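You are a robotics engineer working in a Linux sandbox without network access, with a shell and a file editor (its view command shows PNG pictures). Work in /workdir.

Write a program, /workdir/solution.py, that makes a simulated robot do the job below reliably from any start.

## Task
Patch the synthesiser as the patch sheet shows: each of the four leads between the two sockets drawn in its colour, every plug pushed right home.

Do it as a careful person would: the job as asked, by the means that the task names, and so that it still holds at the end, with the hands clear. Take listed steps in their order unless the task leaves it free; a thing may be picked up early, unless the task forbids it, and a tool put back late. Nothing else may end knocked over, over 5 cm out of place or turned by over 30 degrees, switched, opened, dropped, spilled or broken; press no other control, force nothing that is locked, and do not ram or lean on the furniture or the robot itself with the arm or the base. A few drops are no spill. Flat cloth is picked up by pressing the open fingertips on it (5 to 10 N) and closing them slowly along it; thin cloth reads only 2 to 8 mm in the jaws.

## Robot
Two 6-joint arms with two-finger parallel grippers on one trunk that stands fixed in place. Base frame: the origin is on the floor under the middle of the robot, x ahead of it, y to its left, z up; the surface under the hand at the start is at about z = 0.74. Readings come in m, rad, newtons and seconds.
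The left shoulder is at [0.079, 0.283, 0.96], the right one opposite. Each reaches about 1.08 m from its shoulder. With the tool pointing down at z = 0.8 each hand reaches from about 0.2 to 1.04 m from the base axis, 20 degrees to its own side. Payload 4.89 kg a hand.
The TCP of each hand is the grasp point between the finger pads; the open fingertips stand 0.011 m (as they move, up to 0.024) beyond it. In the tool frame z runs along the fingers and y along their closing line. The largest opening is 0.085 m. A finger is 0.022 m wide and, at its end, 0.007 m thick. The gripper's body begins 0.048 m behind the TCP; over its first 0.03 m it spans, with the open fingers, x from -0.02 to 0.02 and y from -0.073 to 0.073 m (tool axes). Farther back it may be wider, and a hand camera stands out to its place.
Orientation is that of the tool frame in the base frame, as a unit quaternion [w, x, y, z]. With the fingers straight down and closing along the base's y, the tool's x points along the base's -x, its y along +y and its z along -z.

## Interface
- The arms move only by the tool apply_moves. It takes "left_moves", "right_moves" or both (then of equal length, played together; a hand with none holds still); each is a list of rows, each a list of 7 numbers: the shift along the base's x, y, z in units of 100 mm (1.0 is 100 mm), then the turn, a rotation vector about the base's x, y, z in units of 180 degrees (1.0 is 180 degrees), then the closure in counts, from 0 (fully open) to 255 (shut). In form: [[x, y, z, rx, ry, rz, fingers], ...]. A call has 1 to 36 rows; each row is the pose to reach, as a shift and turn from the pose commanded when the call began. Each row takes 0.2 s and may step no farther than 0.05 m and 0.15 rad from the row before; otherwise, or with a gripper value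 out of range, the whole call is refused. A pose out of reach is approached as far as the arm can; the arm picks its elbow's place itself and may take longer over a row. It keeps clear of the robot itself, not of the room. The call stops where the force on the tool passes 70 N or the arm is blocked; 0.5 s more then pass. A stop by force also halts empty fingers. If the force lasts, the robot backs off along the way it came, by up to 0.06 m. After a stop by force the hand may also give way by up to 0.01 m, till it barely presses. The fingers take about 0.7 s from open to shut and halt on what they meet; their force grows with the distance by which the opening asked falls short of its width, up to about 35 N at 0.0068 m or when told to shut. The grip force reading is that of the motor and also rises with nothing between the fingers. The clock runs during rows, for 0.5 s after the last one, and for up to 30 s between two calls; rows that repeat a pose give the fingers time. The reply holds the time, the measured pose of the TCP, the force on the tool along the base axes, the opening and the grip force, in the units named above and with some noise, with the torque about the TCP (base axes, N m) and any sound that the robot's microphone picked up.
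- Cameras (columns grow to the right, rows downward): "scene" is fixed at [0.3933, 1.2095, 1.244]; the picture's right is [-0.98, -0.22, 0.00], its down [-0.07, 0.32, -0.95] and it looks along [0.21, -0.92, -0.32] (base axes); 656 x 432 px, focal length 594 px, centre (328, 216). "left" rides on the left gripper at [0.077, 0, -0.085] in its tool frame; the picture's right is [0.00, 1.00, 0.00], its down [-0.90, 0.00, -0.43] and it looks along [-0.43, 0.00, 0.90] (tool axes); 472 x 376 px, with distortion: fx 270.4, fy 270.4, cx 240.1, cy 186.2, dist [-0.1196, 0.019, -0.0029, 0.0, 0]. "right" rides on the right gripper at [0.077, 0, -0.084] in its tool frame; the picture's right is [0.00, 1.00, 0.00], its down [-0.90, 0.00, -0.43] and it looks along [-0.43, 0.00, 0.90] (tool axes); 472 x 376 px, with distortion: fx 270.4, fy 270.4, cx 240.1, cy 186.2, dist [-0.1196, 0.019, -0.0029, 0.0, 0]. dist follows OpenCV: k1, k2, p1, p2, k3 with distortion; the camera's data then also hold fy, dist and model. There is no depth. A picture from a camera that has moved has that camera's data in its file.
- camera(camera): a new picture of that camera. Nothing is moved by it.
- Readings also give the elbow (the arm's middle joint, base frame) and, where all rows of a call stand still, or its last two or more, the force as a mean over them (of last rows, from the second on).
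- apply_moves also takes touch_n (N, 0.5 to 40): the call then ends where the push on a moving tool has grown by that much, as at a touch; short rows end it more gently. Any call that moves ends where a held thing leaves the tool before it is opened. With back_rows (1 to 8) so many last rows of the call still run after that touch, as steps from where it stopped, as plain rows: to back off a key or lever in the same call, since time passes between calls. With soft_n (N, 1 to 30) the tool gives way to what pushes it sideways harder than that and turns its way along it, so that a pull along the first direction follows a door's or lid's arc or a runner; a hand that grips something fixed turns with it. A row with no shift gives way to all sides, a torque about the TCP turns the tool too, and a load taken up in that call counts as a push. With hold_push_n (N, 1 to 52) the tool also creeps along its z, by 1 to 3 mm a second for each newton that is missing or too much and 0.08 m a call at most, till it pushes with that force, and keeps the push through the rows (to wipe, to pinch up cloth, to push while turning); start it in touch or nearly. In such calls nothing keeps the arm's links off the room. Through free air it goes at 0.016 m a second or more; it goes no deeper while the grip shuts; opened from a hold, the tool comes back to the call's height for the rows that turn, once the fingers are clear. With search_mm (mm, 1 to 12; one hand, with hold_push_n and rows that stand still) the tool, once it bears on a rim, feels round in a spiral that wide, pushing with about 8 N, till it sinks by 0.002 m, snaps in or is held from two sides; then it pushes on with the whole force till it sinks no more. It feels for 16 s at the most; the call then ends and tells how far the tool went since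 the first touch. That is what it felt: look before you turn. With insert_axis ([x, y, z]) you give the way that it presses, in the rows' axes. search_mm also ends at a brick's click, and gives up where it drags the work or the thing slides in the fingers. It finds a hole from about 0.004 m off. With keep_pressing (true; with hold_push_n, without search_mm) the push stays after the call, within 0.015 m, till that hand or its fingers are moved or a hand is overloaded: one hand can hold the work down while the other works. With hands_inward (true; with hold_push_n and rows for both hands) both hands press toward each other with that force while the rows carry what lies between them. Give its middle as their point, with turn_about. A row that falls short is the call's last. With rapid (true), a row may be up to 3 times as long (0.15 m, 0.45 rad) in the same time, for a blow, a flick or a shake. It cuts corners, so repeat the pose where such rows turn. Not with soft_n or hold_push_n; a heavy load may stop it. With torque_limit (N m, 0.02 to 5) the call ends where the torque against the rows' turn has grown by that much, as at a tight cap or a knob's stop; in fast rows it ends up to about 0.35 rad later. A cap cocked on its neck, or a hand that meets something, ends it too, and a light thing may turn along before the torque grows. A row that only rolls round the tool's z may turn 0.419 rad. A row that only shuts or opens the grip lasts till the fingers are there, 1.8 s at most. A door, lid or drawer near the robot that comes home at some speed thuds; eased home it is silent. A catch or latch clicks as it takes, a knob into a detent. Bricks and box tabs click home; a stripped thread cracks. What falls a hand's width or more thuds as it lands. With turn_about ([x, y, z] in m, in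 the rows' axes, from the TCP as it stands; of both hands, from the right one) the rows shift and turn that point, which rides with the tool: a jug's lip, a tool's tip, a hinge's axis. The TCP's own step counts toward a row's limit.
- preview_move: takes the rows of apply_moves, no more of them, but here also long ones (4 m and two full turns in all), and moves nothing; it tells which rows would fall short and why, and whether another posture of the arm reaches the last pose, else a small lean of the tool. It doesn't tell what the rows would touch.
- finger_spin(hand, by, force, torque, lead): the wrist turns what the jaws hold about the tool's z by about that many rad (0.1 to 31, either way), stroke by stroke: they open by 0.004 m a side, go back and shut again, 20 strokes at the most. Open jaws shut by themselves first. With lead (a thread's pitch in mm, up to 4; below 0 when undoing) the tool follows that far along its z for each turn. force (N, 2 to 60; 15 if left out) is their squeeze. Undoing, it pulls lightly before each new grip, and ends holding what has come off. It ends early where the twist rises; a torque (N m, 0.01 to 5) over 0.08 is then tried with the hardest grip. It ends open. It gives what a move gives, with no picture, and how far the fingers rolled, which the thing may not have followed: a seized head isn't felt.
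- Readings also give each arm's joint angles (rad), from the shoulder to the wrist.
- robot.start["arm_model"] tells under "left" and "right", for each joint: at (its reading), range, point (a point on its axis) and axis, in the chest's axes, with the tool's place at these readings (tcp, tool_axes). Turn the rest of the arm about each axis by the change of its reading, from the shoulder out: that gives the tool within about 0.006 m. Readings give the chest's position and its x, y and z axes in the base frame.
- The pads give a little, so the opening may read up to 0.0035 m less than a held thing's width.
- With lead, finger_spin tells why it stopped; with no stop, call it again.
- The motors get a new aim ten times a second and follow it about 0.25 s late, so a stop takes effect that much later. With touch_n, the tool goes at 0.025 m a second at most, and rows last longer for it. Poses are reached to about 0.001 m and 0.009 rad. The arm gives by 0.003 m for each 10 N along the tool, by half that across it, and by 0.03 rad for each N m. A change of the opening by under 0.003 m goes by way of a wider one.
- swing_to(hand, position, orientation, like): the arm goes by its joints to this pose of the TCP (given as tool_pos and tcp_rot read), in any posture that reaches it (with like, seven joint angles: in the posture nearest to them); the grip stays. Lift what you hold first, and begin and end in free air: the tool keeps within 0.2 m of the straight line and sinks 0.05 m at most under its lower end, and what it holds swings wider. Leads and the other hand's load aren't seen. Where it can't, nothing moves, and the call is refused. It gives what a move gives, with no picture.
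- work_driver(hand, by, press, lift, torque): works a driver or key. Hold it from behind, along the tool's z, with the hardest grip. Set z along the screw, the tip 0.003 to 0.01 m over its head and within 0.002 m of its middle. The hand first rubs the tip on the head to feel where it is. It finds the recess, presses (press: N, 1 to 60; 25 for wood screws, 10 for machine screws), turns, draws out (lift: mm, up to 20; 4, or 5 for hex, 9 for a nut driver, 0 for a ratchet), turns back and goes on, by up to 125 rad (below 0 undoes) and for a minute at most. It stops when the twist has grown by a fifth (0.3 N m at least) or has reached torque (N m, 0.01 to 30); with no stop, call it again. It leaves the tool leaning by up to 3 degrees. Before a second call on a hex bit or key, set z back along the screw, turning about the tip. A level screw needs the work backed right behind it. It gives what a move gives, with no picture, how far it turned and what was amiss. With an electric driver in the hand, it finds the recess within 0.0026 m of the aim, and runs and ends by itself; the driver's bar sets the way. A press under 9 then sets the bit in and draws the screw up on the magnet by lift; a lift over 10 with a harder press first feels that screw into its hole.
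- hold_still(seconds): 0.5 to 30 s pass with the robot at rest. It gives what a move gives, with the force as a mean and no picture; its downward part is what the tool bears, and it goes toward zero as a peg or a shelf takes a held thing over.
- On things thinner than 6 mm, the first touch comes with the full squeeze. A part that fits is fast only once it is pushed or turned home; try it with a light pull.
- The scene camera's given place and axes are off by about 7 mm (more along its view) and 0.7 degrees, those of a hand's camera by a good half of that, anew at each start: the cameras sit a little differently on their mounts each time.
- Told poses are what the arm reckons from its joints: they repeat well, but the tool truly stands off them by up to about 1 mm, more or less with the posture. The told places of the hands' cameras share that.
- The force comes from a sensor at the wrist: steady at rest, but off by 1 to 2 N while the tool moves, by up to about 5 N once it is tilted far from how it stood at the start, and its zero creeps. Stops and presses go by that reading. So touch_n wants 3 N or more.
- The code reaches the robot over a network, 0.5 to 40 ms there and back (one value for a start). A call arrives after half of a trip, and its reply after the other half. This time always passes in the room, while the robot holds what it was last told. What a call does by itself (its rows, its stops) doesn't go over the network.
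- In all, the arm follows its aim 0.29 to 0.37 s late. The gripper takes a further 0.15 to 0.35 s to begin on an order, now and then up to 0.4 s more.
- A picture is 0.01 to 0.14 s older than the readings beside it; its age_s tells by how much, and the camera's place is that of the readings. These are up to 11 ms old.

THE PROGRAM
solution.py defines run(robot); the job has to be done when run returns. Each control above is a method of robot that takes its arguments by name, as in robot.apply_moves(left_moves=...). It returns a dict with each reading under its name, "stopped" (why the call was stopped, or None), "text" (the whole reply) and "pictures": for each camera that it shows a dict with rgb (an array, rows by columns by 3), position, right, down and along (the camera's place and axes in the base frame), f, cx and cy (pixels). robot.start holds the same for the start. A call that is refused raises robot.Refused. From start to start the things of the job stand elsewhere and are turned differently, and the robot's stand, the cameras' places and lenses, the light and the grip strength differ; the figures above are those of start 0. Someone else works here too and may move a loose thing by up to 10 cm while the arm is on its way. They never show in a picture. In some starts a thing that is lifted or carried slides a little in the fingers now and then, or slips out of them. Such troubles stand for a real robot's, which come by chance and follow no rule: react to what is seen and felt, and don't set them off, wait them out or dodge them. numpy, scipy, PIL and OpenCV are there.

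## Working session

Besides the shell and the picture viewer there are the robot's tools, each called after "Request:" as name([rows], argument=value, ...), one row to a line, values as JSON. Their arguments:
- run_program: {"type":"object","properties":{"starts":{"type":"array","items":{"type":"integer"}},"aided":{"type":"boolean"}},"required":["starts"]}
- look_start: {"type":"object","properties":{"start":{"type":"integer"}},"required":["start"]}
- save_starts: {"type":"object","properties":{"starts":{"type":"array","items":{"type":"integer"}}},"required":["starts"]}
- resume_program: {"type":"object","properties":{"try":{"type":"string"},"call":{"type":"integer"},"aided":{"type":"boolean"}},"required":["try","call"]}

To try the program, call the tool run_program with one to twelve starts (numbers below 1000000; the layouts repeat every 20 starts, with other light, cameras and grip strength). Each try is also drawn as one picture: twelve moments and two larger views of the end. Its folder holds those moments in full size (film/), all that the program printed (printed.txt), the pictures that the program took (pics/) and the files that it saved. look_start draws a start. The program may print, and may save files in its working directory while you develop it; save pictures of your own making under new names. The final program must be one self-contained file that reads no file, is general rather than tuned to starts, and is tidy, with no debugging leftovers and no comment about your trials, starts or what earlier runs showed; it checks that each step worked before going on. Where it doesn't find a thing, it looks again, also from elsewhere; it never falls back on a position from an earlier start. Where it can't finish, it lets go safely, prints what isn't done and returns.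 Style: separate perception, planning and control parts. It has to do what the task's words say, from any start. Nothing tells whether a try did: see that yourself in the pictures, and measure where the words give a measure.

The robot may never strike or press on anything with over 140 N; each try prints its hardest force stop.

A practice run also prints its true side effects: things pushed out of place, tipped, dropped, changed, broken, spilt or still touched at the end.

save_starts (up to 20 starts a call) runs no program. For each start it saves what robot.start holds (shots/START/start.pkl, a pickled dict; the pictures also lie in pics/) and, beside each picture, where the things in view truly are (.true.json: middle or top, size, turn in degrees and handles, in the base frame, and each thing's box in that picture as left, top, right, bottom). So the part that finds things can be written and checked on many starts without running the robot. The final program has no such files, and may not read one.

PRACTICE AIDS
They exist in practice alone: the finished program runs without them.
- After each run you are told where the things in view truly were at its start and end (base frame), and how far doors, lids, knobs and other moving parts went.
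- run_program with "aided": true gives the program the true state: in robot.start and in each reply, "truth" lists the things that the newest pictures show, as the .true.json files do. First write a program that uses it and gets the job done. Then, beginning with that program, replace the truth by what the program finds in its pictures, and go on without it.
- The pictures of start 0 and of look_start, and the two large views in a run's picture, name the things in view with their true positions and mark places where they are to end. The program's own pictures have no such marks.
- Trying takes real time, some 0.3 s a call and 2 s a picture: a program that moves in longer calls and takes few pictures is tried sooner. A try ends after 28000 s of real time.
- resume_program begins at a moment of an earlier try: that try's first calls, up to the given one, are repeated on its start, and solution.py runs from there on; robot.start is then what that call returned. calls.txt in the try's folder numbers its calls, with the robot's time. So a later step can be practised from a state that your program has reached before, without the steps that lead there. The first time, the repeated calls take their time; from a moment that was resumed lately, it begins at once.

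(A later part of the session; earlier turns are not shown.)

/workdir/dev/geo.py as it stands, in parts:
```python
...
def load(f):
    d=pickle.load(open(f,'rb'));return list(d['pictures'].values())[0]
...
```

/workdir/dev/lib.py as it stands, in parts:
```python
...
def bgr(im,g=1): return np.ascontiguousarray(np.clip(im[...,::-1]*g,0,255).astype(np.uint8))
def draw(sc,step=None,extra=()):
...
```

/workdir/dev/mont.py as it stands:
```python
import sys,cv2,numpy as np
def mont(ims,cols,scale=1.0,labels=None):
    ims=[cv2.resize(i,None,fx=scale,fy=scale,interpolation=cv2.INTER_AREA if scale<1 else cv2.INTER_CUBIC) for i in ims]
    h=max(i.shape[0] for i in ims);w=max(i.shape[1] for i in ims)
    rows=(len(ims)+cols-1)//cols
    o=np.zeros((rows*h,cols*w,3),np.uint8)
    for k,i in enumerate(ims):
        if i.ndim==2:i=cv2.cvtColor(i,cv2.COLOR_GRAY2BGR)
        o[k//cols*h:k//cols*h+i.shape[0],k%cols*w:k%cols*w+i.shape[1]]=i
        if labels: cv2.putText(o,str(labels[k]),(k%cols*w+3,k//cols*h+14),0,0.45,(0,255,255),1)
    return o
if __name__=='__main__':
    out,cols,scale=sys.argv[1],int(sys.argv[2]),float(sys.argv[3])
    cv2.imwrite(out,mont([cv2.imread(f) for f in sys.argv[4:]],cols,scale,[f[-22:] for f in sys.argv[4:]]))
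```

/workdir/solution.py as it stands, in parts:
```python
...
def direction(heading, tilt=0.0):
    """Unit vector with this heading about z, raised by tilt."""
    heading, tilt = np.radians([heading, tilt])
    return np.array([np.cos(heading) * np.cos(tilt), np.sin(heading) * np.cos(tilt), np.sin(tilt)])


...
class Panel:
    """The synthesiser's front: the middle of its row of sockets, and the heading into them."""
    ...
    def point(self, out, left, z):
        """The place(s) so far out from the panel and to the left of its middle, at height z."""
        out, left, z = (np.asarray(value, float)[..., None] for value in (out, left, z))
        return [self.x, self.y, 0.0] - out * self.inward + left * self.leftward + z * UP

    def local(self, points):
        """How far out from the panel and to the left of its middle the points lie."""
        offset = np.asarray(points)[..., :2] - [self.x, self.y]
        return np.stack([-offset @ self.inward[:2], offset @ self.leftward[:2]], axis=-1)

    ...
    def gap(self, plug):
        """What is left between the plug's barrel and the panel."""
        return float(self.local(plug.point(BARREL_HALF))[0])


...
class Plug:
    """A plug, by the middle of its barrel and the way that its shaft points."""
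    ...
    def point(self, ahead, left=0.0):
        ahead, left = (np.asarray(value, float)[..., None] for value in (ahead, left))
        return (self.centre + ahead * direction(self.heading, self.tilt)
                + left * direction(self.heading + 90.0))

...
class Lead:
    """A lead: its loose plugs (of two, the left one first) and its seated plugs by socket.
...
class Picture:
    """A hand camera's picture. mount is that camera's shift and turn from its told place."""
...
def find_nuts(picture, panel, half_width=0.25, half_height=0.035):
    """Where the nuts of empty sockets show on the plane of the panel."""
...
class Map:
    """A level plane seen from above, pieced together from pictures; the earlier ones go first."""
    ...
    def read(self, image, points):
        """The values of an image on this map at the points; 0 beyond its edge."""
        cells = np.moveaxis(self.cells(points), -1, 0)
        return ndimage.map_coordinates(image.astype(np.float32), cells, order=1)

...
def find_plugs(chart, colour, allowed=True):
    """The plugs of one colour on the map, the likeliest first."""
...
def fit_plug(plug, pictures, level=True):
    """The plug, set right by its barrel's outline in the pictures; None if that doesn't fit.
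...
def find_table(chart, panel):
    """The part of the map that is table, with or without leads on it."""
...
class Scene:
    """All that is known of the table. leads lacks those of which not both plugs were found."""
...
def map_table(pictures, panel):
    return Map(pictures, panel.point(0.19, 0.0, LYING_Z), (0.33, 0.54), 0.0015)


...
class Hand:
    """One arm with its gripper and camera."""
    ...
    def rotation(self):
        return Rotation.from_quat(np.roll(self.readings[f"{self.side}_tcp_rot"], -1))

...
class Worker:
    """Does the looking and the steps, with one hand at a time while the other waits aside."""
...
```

Request:
run_program(starts=[2,104], aided=true)

```text
start 2: the program ran to its end; ended at 926 s after 515 calls; force stops 0; side effects: none; picture: runs/008_start2/film.png
truly, at the start (base frame, m): blue patch lead middle [0.552, 0.068, 0.743]; blue jack plug middle [0.641, 0.127, 0.747], turned 110.0 degrees; blue jack plug middle [0.66, 0.076, 0.747], turned 108.0 degrees; yellow patch lead middle [0.55, 0.041, 0.746]; yellow jack plug middle [0.649, 0.015, 0.747], turned 62.0 degrees; yellow jack plug middle [0.641, -0.017, 0.747], turned 70.0 degrees; green patch lead middle [0.569, -0.125, 0.743]; green jack plug middle [0.676, -0.117, 0.747], turned 80.0 degrees; green jack plug middle [0.666, -0.17, 0.747], turned 80.0 degrees; red patch lead middle [0.559, -0.244, 0.743]; red jack plug middle [0.665, -0.226, 0.747], turned 85.0 degrees; red jack plug middle [0.661, -0.279, 0.747], turned 85.0 degrees; synthesiser gain knob middle [0.823, -0.264, 0.822], turned to 135.0 degrees (shut 0.0, open 270.0); synthesiser decay knob middle [0.823, -0.207, 0.822], turned to 135.0 degrees (shut 0.0, open 270.0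); synthesiser peak knob middle [0.823, -0.158, 0.822], turned to 135.0 degrees (shut 0.0, open 270.0); synthesiser rate knob middle [0.822, 0.059, 0.822], turned to 135.0 degrees (shut 0.0, open 270.0)
truly, at the end (base frame, m): blue patch lead middle [0.649, -0.209, 0.758]; blue jack plug middle [0.75, -0.169, 0.774], turned 90.0 degrees; blue jack plug middle [0.75, -0.245, 0.774], turned 90.0 degrees; yellow patch lead middle [0.658, -0.036, 0.757]; yellow jack plug middle [0.75, 0.059, 0.774], turned 91.0 degrees; yellow jack plug middle [0.75, -0.131, 0.774], turned 90.0 degrees; green patch lead middle [0.648, -0.245, 0.758]; green jack plug middle [0.75, -0.207, 0.774], turned 90.0 degrees; green jack plug middle [0.75, -0.283, 0.774], turned 90.0 degrees; red patch lead middle [0.648, -0.054, 0.757]; red jack plug middle [0.75, -0.017, 0.774], turned 90.0 degrees; red jack plug middle [0.749, -0.093, 0.774], turned 90.0 degrees
truly, parts that move: synthesiser gain knob turns from 0 (shut) to 270 (open) degrees: 135 at the start, 135 to 135 on the way, 135 at the end; synthesiser decay knob turns from 0 (shut) to 270 (open) degrees: 135 at the start, 135 to 135 on the way, 135 at the end; synthesiser peak knob turns from 0 (shut) to 270 (open) degrees: 135 at the start, 135 to 135 on the way, 135 at the end; synthesiser rate knob turns from 0 (shut) to 270 (open) degrees: 135 at the start, 135 to 135 on the way, 135 at the end; synthesiser tune knob turns from 0 (shut) to 270 (open) degrees: 135 at the start, 135 to 135 on the way, 135 at the end; synthesiser shape knob turns from 0 (shut) to 270 (open) degrees: 135 at the start, 135 to 135 on the way, 135 at the end; synthesiser cutoff knob turns from 0 (shut) to 270 (open) degrees: 135 at the start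, 135 to 135 on the way, 135 at the end
Trying again: the yellow plug is not in the fingers.
Trying again: the yellow plug is not in the fingers.
Trying again: the yellow plug sits badly in the fingers.
Trying again: the yellow plug sits badly in the fingers.
Trying again: the yellow plug sits badly in the fingers.
All four leads are patched and pushed home.

start 104: the program ran to its end; ended at 728 s after 386 calls; force stops 0; side effects: none; picture: runs/008_start104/film.png
truly, at the start (base frame, m): blue patch lead middle [0.557, 0.295, 0.743]; blue jack plug middle [0.663, 0.28, 0.747], turned 68.0 degrees; blue jack plug middle [0.643, 0.23, 0.747], turned 68.0 degrees; yellow patch lead middle [0.573, 0.124, 0.743]; yellow jack plug middle [0.676, 0.153, 0.747], turned 92.0 degrees; yellow jack plug middle [0.677, 0.099, 0.747], turned 92.0 degrees; green patch lead middle [0.543, -0.019, 0.743]; green jack plug middle [0.635, 0.035, 0.747], turned 106.0 degrees; green jack plug middle [0.65, -0.016, 0.747], turned 106.0 degrees; red patch lead middle [0.521, -0.117, 0.743]; red jack plug middle [0.621, -0.078, 0.747], turned 97.0 degrees; red jack plug middle [0.627, -0.132, 0.747], turned 97.0 degrees; synthesiser rate knob middle [0.817, 0.228, 0.822], turned to 135.0 degrees (shut 0.0, open 270.0); synthesiser tune knob middle [0.819, 0.171, 0.822], turned to 135.0 degrees (shut 0.0, open 270.0); synthesiser shape knob middle [0.82, 0.114, 0.822], turned to 135.0 degrees (shut 0.0, open 270.0); synthesiser gain knob middle [0.826, -0.095, 0.822], turned to 135.0 degrees (shut 0.0, open 270.0)
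truly, at the end (base frame, m): blue patch lead middle [0.649, -0.045, 0.758]; blue jack plug middle [0.748, -0.002, 0.774], turned 92.0 degrees; blue jack plug middle [0.753, -0.078, 0.774], turned 92.0 degrees; yellow patch lead middle [0.655, 0.128, 0.762]; yellow jack plug middle [0.745, 0.226, 0.774], turned 92.0 degrees; yellow jack plug middle [0.75, 0.036, 0.774], turned 91.0 degrees; green patch lead middle [0.651, -0.081, 0.758]; green jack plug middle [0.752, -0.04, 0.774], turned 92.0 degrees; green jack plug middle [0.754, -0.116, 0.774], turned 92.0 degrees; red patch lead middle [0.646, 0.11, 0.757]; red jack plug middle [0.747, 0.15, 0.774], turned 92.0 degrees; red jack plug middle [0.749, 0.074, 0.774], turned 92.0 degrees
truly, parts that move: synthesiser rate knob turns from 0 (shut) to 270 (open) degrees: 135 at the start, 135 to 135 on the way, 135 at the end; synthesiser tune knob turns from 0 (shut) to 270 (open) degrees: 135 at the start, 135 to 135 on the way, 135 at the end; synthesiser shape knob turns from 0 (shut) to 270 (open) degrees: 135 at the start, 135 to 135 on the way, 135 at the end; synthesiser gain knob turns from 0 (shut) to 270 (open) degrees: 135 at the start, 135 to 135 on the way, 135 at the end; synthesiser cutoff knob turns from 0 (shut) to 270 (open) degrees: 135 at the start, 135 to 135 on the way, 135 at the end; synthesiser peak knob turns from 0 (shut) to 270 (open) degrees: 135 at the start, 135 to 135 on the way, 135 at the end; synthesiser decay knob turns from 0 (shut) to 270 (open) degrees: 135 at the start, 135 to 135 on the way, 135 at the end
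Trying again: the green plug is not where it was seen.
All four leads are patched and pushed home.
```

```bash
cd /workdir && cat > dev/shim.py <<'E'


# ---- development shim ----
import pickle as _pk, traceback as _tb, sys as _sys
_run = run
_LOG = []
def _plain(v):
    if isinstance(v, Plug): return ('Plug', v.colour, v.centre, v.heading, v.tilt)
    if isinstance(v, Panel): return ('Panel', v.x, v.y, v.heading)
    if isinstance(v, Picture): return ('Pic', v._n)
    if isinstance(v, Lead): return dict(shape=v.shape, loose=_plain(v.loose), seated=_plain(v.seated), under=v.under, crossed=v.crossed)
    if isinstance(v, Scene): return dict(panel=_plain(v.panel), leads=_plain(v.leads))
    if isinstance(v, dict): return {k: _plain(x) for k, x in v.items()}
    if isinstance(v, (list, tuple)): return [_plain(x) for x in v]
    if hasattr(v, '__dataclass_fields__'): return dict(kind=type(v).__name__, **{k: _plain(getattr(v, k)) for k in v.__dataclass_fields__})
    if v is None or isinstance(v, (int, float, str, bool, np.generic)) or (isinstance(v, np.ndarray) and v.size < 3000): return v
    return type(v).__name__
def _spy(owner, name):
    f = owner[name] if isinstance(owner, dict) else getattr(owner, name)
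    def g(*a, **k):
        try: o = f(*a, **k)
        except Setback as e:
            _LOG.append(('raise', name, str(e))); raise
        _LOG.append((name, _plain(a), _plain(o), _sys._getframe(1).f_code.co_name)); return o
    owner.__setitem__(name, g) if isinstance(owner, dict) else setattr(owner, name, g)
for _n in 'find_leads find_panel_and_seated find_plug_near fit_plug view_held room_beside other_lead_at_shaft calibrate read_sheet'.split():
    if _n in globals(): _spy(globals(), _n)
for _n in 'next_step landing resting_place'.split(): _spy(Planner, _n)
for _n in 'grip line_up enter push_home carry bring'.split(): _spy(Worker, _n)
_hp = Hand.picture
def _picture(s):
    p = _hp(s); p._n = sum(e[0] == 'pic' for e in _LOG) - 1
    _LOG[-1][2].update(mount=s.mount.copy(), clear=p.clear_rows, pos=s.position, rot=s.rotation.as_matrix()); return p
Hand.picture = _picture
def _stack():
    return '/'.join(f.name for f in _tb.extract_stack()[:-2] if f.name in Worker.__dict__)
class _Rec:
    def __init__(s, r):
        s.r = r; s.Refused = r.Refused; s.start = r.start
    def apply_moves(s, **k):
        o = s.r.apply_moves(**k); _LOG.append(('move', k, {a: b for a, b in o.items() if a != 'truth'}, _stack())); return o
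    def camera(s, **k):
        o = s.r.camera(**k); p = dict(o['pictures'][k['camera']]); p.pop('rgb')
        _LOG.append(('pic', k, dict(cam=p, truth=o.get('truth')), _stack())); return o
def run(robot):
    try: _run(_Rec(robot))
    except Exception: print(_tb.format_exc()[-900:])
    _pk.dump(_LOG, open('trace.pkl', 'wb'))
E
cat > dev/replay.py <<'E'
import sys,pickle,glob,cv2,os
for run in sys.argv[1:]:
    os.chdir('/workdir');src=open(run+'/solution.py').read().split('# ---- development shim')[0]+open('dev/shim.py').read()
    open('tmp/rp.py','w').write(src);sys.path.insert(0,'/workdir/tmp');sys.modules.pop('rp',None);import rp
    L=pickle.load(open(run+'/log.pkl','rb'));fs=iter(sorted(os.path.abspath(f) for f in glob.glob(run+'/pics/*.png') if '/000_' not in f));it=iter(L[1:])
    class R:
        Refused=KeyError;start=L[0][2]
        def apply_moves(s,**k): e=next(it);assert e[0]=='move';return e[2]
        def camera(s,camera):
            e=next(it);assert e[0]=='pic';return dict(pictures={camera:dict(e[2]['cam'],rgb=cv2.imread(next(fs))[...,::-1])},truth=e[2]['truth'])
    os.chdir(run);rp.run(R())
E
cat >> dev/lib.py <<'E'
class Run:
    def __init__(s,d):
        s.d=d=glob.glob('/workdir/runs/'+d)[0] if not d.startswith('/') else d;s.name=d.split('/')[-1]
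        s.L=pickle.load(open(d+'/trace.pkl','rb'));s.P=[e for e in s.L if e[0]=='pic']
        s.F=sorted((f for f in glob.glob(d+'/pics/*.png') if '/000_' not in f),key=lambda f:int(f.split('/')[-1].split('_')[0]))
    def pic(s,n):
        e=s.P[n][2];p=S.Picture(dict(e['cam'],rgb=cv2.imread(s.F[n])[...,::-1]),e['mount']);p.clear_rows=e['clear'];return p
    def obj(s,v):
        if isinstance(v,tuple) and v and v[0]=='Plug':return S.Plug(*v[1:])
        if isinstance(v,tuple) and v and v[0]=='Panel':return S.Panel(*v[1:])
        if isinstance(v,tuple) and v and v[0]=='Pic':return s.pic(v[1])
        if isinstance(v,list):return [s.obj(x) for x in v]
        if isinstance(v,dict):return {k:s.obj(x) for k,x in v.items()}
        return v
    def true(s,n,pl):
        T=[t for t in s.P[n][2]['truth'] or [] if t['name']==pl.colour+' jack plug']
        return min(T,key=lambda t:np.linalg.norm(t['centre']-pl.point(.01)),default=None)
    def ev(s,name): return [e for e in s.L if e[0]==name]
def runs(pat): return [Run(d) for p in pat.split() for d in sorted(glob.glob('/workdir/runs/'+p)) if glob.glob(d+'/trace.pkl')]
E
cat > dev/tr.py <<'E'
from lib import *
for R in runs(sys.argv[1]):
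    print('==',R.name,end='');ims=[];lab=[];last=None
    for e in R.L:
        k=e[0]
        if k=='find_leads':last=e;q=R.obj(e[1][1])
        if k=='find_panel_and_seated':
            if e[2] is None:print(' [nopanel %d]'%e[1][0][1],end='')
            else:r=R.obj(e[2]);gaps={s:round(r[0].gap(p)*1e3,1) for s,p in sorted(r[1].items())}
        if k=='next_step':
            st=e[2];n=last[1][0][0][1]
            if st is None:print('\n END',gaps)
            else:
                pl=R.obj(st['plug']);t='%s %s %s'%(st['kind'][:4],pl.colour[0],st.get('socket',st.get('end','')))
                print('\n',n,t,np.round(q.local(pl.centre),2),round(pl.heading),'->%s'%np.round(q.local(st['spot']['loose'][0][2]),2) if 'spot' in st else '',end='')
            if len(sys.argv)>2:
                ch=S.map_table(R.obj(last[1][0]),q);sc=S.Scene(q,{c:S.Lead(**R.obj(l)) for c,l in last[2]['leads'].items()},ch,S.find_table(ch,q))
                o=st and types.SimpleNamespace(**{a:(S.Lead(**R.obj(b)) if a=='spot' else R.obj(b)) for a,b in st.items()})
                ims.append(draw(sc,o));lab.append('%d %s'%(n,t if st else 'end'))
        if k=='fit_plug' and len(e[1][1])==2:
            f=R.obj(e[2])
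            if f:
                t=R.true(e[1][1][1][1],f);print(' fit z%.1f t%.0f'%((f.centre[2]-S.LYING_Z)*1e3,f.tilt),end='')
                if t:d=(f.point(.01)-t['centre'])*1e3;print(' (z%.0f t%d e %.1f %.1f %.0f)'%((t['centre'][2]-S.LYING_Z)*1e3,t['tilt'],d@S.direction(f.heading),d@S.direction(f.heading+90),(f.heading-t['yaw']+180)%180-90),end='')
        if k=='room_beside' and min(e[2])<.023:print(' room',np.round(np.array(e[2])*1e3),end='')
        if k=='other_lead_at_shaft' and e[2]:print(' DRAW',end='')
        if k=='view_held':v=e[2];print(' held',v and '%.1f %.1f %.1f%s'%(v['ahead']*1e3,v['left']*1e3,v['stretch']*1e3,' HOOK'*v['hooked']),end='')
        if k=='move':
            side=list(e[1])[0][:-6];F=np.linalg.norm(e[2][side+'_contact_force']);w=e[3].split('/')[-1]
            if 'out of reach' in e[2]['text']:print(' [reach %s]'%e[3],end='')
            if e[2]['stopped']:print(' [stop %s %.0fN]'%(w,F),end='')
            if w=='push_home':print(' %.0f%s'%(F,'*'*('snap' in e[2]['text'])),end='')
            elif 'heard' in e[2]['text']:print(' [%s %s]'%(w,[l for l in e[2]['text'].split('\n') if 'heard' in l][0]),end='')
        if k=='raise' and e[1]!='carry':print(' !!'+e[2][-22:],end='')
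    if ims:cv2.imwrite('/workdir/tmp/a.png',mont(ims[slice(*eval(sys.argv[2]))],4,.62,lab[slice(*eval(sys.argv[2]))]))
E
(python dev/replay.py runs/008_start2 >/dev/null & python dev/replay.py runs/008_start104 > /dev/null; wait); python dev/tr.py '008*' 0,16
```

```text
== 008_start104
 10 Carr y 0 [0.09 0.1 ] 0 ->[0.25 0.18] fit z4.3 t4 (z0 t90 e -1.5 -0.4 -0) [stop set_down 1N]
 16 Carr r 0 [ 0.15 -0.13] 5 ->[0.25 0.08] fit z1.9 t3 (z0 t90 e -0.7 -0.3 -0)
 22 Conn g 9 [ 0.12 -0.07] 15  fit z-4.3 t-1 (z0 t90 e -0.7 -0.4 0) held 0.4 0.0 -0.6 10 9 10 10* 10 13 16 10
 28 Conn g 7 [ 0.12 -0.03] 65  fit z-7.2 t-3 (z0 t90 e 0.8 1.0 0) held 2.9 -0.2 2.9 11 11 11 11* 11 12 16 10
 34 Conn g 7 [ 0.01 -0.1 ] 0  !! not where it was seen
 38 Conn r 2 [0.25 0.08] 0  fit z3.7 t4 (z0 t87 e -1.2 -0.6 0) room [23. 30.] held -2.3 -0.0 -4.8 [stop advance_to 2N] [stop enter 1N] 10 10 10 10* 11 16 5
 44 Conn r 4 [ 0.21 -0.03] -95  fit z0.9 t-0 (z0 t90 e 0.3 -1.7 -1) held 1.8 0.2 0.3 10 10 10 10* 12 14 17 11
 50 Carr b 0 [0.1  0.23] -20 ->[ 0.25 -0.08] fit z-4.8 t-0 (z0 t90 e -0.1 -0.7 0)
 56 Conn y 0 [0.25 0.18] 0  fit z3.8 t4 (z0 t90 e -1.5 -0.8 -0) held -4.1 -0.3 -5.6 [stop advance_to 1N] [stop enter 1N] 11 11 11 11* 12 14 16 10
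 62 Conn y 5 [0.2  0.06] -85  fit z3.1 t1 (z0 t90 e -0.4 -1.6 -1) held -0.8 -0.3 -2.3 12 13 11* 13 15 18 11
 68 Conn b 8 [ 0.26 -0.16] -5  fit z-2.3 t1 (z0 t90 e -0.5 0.4 -0) held -0.5 0.1 -1.5 10 10 10 9* 10 10 18 8
 74 Conn b 6 [ 0.17 -0.03] 80  fit z-3.8 t1 (z0 t86 e 1.7 0.6 -1) held -2.2 0.1 -4.2 [stop advance_to 2N] [stop enter 1N] [stop advance_to 3N] 5 6 8 10 12 14 17 18 20 16 16 15 15 15 8
 END {0: -0.1, 2: -0.5, 4: -0.4, 5: -0.3, 6: 1.7, 7: -0.4, 8: -0.3, 9: -0.2}
== 008_start2
 10 Carr r 0 [ 0.1  -0.11] 0 ->[ 0.25 -0.24] fit z3.5 t4 (z0 t90 e 0.6 0.1 0)
 16 Conn g 9 [ 0.1  -0.06] -10  fit z3.0 t5 (z0 t90 e 0.6 0.6 0) held -3.6 0.1 -5.6 11 11 11* 10 14 18 10
 22 Conn g 7 [ 0.08 -0.02] 50  fit z-1.9 t2 (z0 t90 e 0.5 -1.1 0) held -1.7 0.1 -2.2 10 10 10* 11 12 13 18 8
 28 Conn y 0 [0.12 0.13] -30  fit z11.1 t7 (z0 t88 e 0.6 -0.2 0) !! is not in the fingers
 33 Conn y 0 [0.12 0.13] -30  fit z11.3 t6 (z0 t88 e 1.1 0.4 1) !! is not in the fingers
 38 Conn y 5 [0.12 0.1 ] -20  fit z9.4 t8 (z0 t90 e 0.3 0.5 -0) room [23. 30.] held -9.7 -0.0 -8.7 !!s badly in the fingers [stop set_down 3N]
 44 Carr b 0 [0.13 0.24] 20 ->[ 0.25 -0.06] fit z-5.0 t-2 (z0 t90 e 1.7 -0.6 -0)
 50 Conn y 5 [ 0.08 -0.02] 0  fit z10.1 t7 (z0 t90 e 0.5 -0.4 0) held -9.1 0.0 -8.1 !!s badly in the fingers [stop set_down 2N]
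 56 Conn y 5 [ 0.08 -0.02] -5  fit z9.8 t7 (z0 t90 e 0.7 -0.0 -0) held -9.2 0.1 -8.2 !!s badly in the fingers [stop set_down 2N]
 62 Conn y 0 [0.1  0.12] 40  fit z2.0 t2 (z0 t90 e 0.2 -0.6 0) held 0.8 0.3 -1.2 10 10* 11 10 15 9
 68 Conn y 5 [0.08 0.01] -50  fit z3.9 t0 (z0 t90 e 0.0 1.1 -0) held -0.4 0.2 -1.9 [stop advance_to 2N] [stop enter 1N] [stop advance_to 2N] 2 6 8 11 13 14 14 13 15 13 13 14 14* 15 8 [nopanel 73]
 75 Conn b 8 [ 0.26 -0.13] -5  fit z2.1 t4 (z0 t90 e 0.7 0.4 -1) held -2.6 0.2 -4.6 11 11* 11 13 14 19 10
 81 Conn b 6 [ 0.19 -0.03] 85  fit z-1.0 t1 (z0 t86 e 0.7 -0.7 -1) held -0.2 0.3 -3.2 [stop advance_to 2N] [stop enter 2N] [stop advance_to 3N] 1 5 8 12 14 16 16 19 19 19 14 15 14 16 8 [nopanel 86]
 88 Push b 6 [ 0.02 -0.06] 0  fit z30.1 t4 (z27 t89 e 1.2 -0.5 -0) 10 10 10 11* 11 16 6
 93 Carr r 1 [ 0.26 -0.32] -10 ->[0.25 0.12] fit z4.1 t4 (z0 t90 e -0.0 -0.2 -0) [stop set_down 3N]
 99 Conn r 2 [0.25 0.11] 5  fit z2.2 t0 (z0 t90 e 0.9 -0.3 0) held 0.6 -0.0 -0.9 10 10* 10 13 13 18 9
 105 Conn r 4 [ 0.17 -0.01] -75  fit z4.3 t2 (z0 t87 e -0.0 0.7 1) held -1.7 0.0 -3.7 [stop advance_to 2N] [stop enter 2N] [stop advance_to 2N] 4 8 8 13 15 18 17 13 12 13 12 12 13 12* 6
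 END {0: -0.6, 2: -0.4, 4: 0.1, 5: 0.1, 6: 0.0, 7: -0.0, 8: 0.1, 9: -0.3}
```

View /workdir/tmp/a.png

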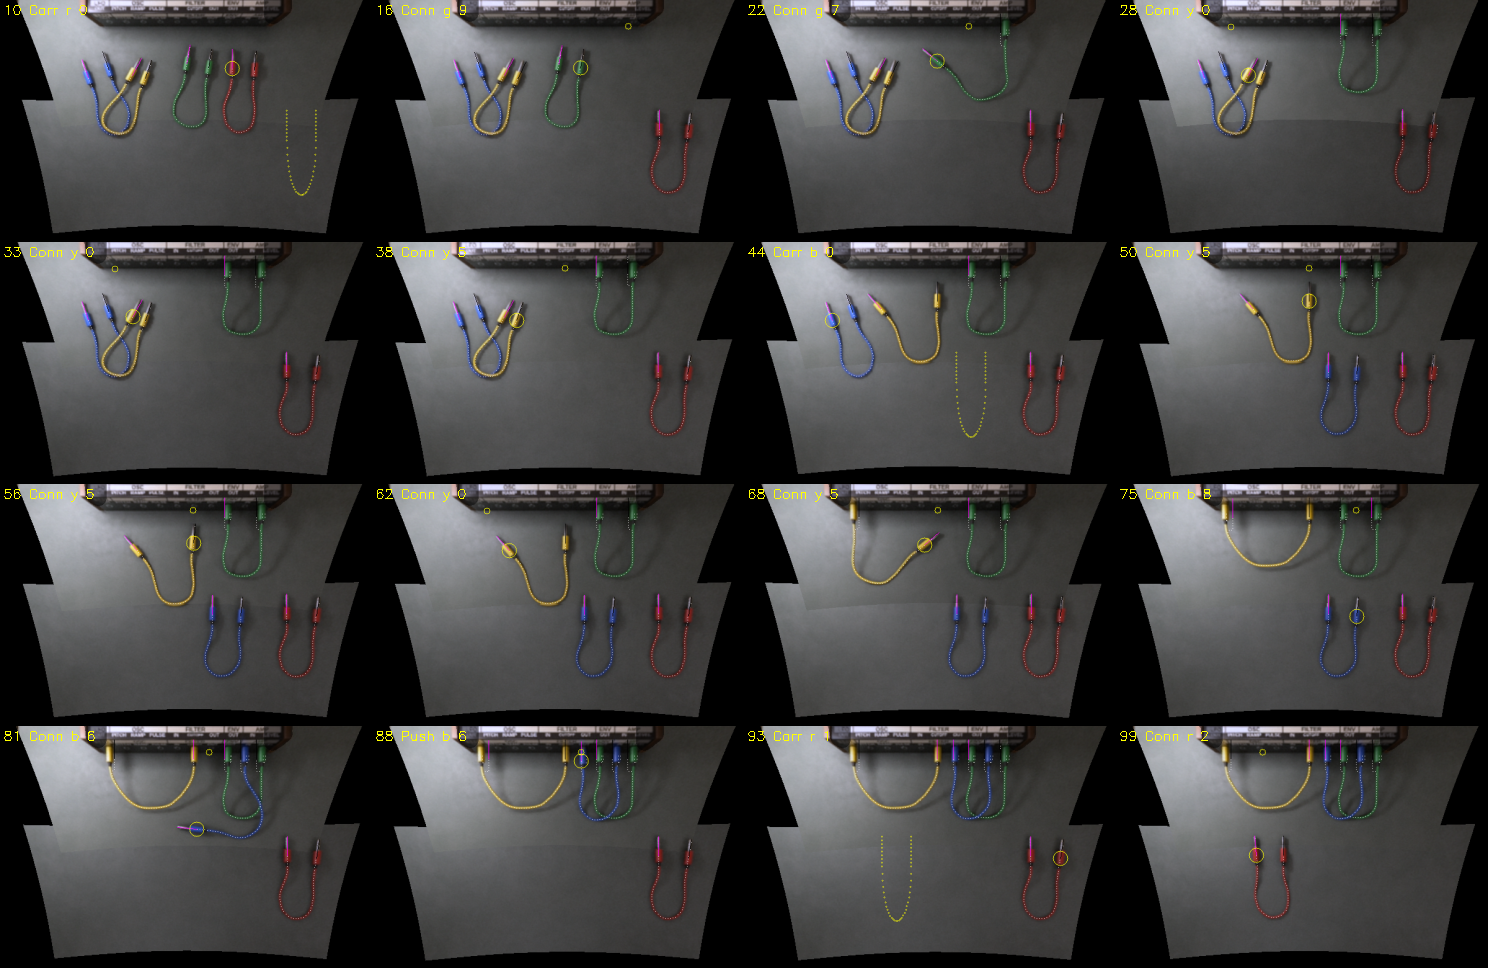

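```bash
cd /workdir && for r in runs/008_start2 runs/008_start104; do ls -l --time-style=full-iso $r/pics | awk '{print $7,$9}' | sort | sed -n '2p;$p'; ls -l --time-style=full-iso $r/solution.py $r/film.png | awk '{print $7,$9}'; done; ls -l --time-style=full-iso solution.py | awk '{print $7}'; sed -n 30,42p runs/008_start2/calls.txt | cut -c1-150; uptime
cat > tmp/t2.py <<'E'
import sys;sys.path.insert(0,'dev')
from lib import *
ims=[]
for name,n in (('008_start104',32),('008_start2',73),('008_start2',86)):
    R=Run(name);e=[e for e in R.ev('find_panel_and_seated') if e[1][0][1]>=n][0];p,q=R.obj(e[1])
    ch=S.Map([p], q.point(0.02, 0.0, S.SOCKET_Z), (0.17, 0.34), 0.0015)
    print(p.clear_rows,np.sort(np.round(q.local(S.find_nuts(p,q))[:,1],3)))
    print([(c[0],*np.round(q.local(x.centre)*1e3).astype(int).tolist(),round(x.heading),f and (round(q.gap(f)*1e3,1),round(f.heading))) for c in S.HUES for x in S.find_plugs(ch,c)[:3] for f in [S.fit_plug(x,[p])]])
    ims.append(bgr(p.balanced))
cv2.imwrite('tmp/a.png',mont(ims,3))
E
python tmp/t2.py 2>&1 | tail
```

```text
00:00:00.000000000 000_left.json
00:00:00.000000000 566_right.png
00:00:00.000000000 runs/008_start2/film.png
14:36:12.850896421 runs/008_start2/solution.py
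00:00:00.000000000 000_left.json
00:00:00.000000000 433_left.png
00:00:00.000000000 runs/008_start104/film.png
14:36:12.772225414 runs/008_start104/solution.py
14:34:17.079433484
30 50.1 s apply_moves
31 50.2 s camera
32 51.5 s apply_moves
33 52.8 s apply_moves
34 55.3 s apply_moves
35 56.7 s apply_moves
36 59.4 s apply_moves
37 67.2 s apply_moves
38 75.1 s apply_moves
39 76.6 s apply_moves
40 76.6 s camera
41 84.7 s apply_moves
42 88.4 s apply_moves
 15:32:04 up  2:20,  0 users,  load average: 0.79, 0.36, 0.13
225.68364785652852 [-0.134 -0.057 -0.019  0.019  0.057  0.095  0.133  0.171]
[('g', 13, -96, 0, (-4.8, 0)), ('g', 15, -171, 0, (-0.5, 1)), ('b', 121, 159, 155, None)]
217.4390294185172 [-0.133 -0.057  0.019  0.057  0.095  0.133]
[('y', 13, -19, 0, (-0.3, 0)), ('y', 15, 167, 0, (2.5, 3)), ('y', -11, 173, 0, (-27.4, -4)), ('g', 13, -95, 0, (-0.5, -1)), ('g', 13, -170, 0, (-0.3, 0))]
216.9523184973914 [0.019 0.057 0.095 0.134]
[('y', 15, -19, 0, (0.1, -1)), ('y', 16, 167, 0, None), ('y', -10, 173, 0, (-29.0, -4)), ('g', 15, -96, 0, (-0.1, 0)), ('g', 13, -172, 0, (0.5, 0)), ('b', 21, -58, 5, (5.2, 0)), ('b', 15, -133, 0, (-0.2, -1))]
```

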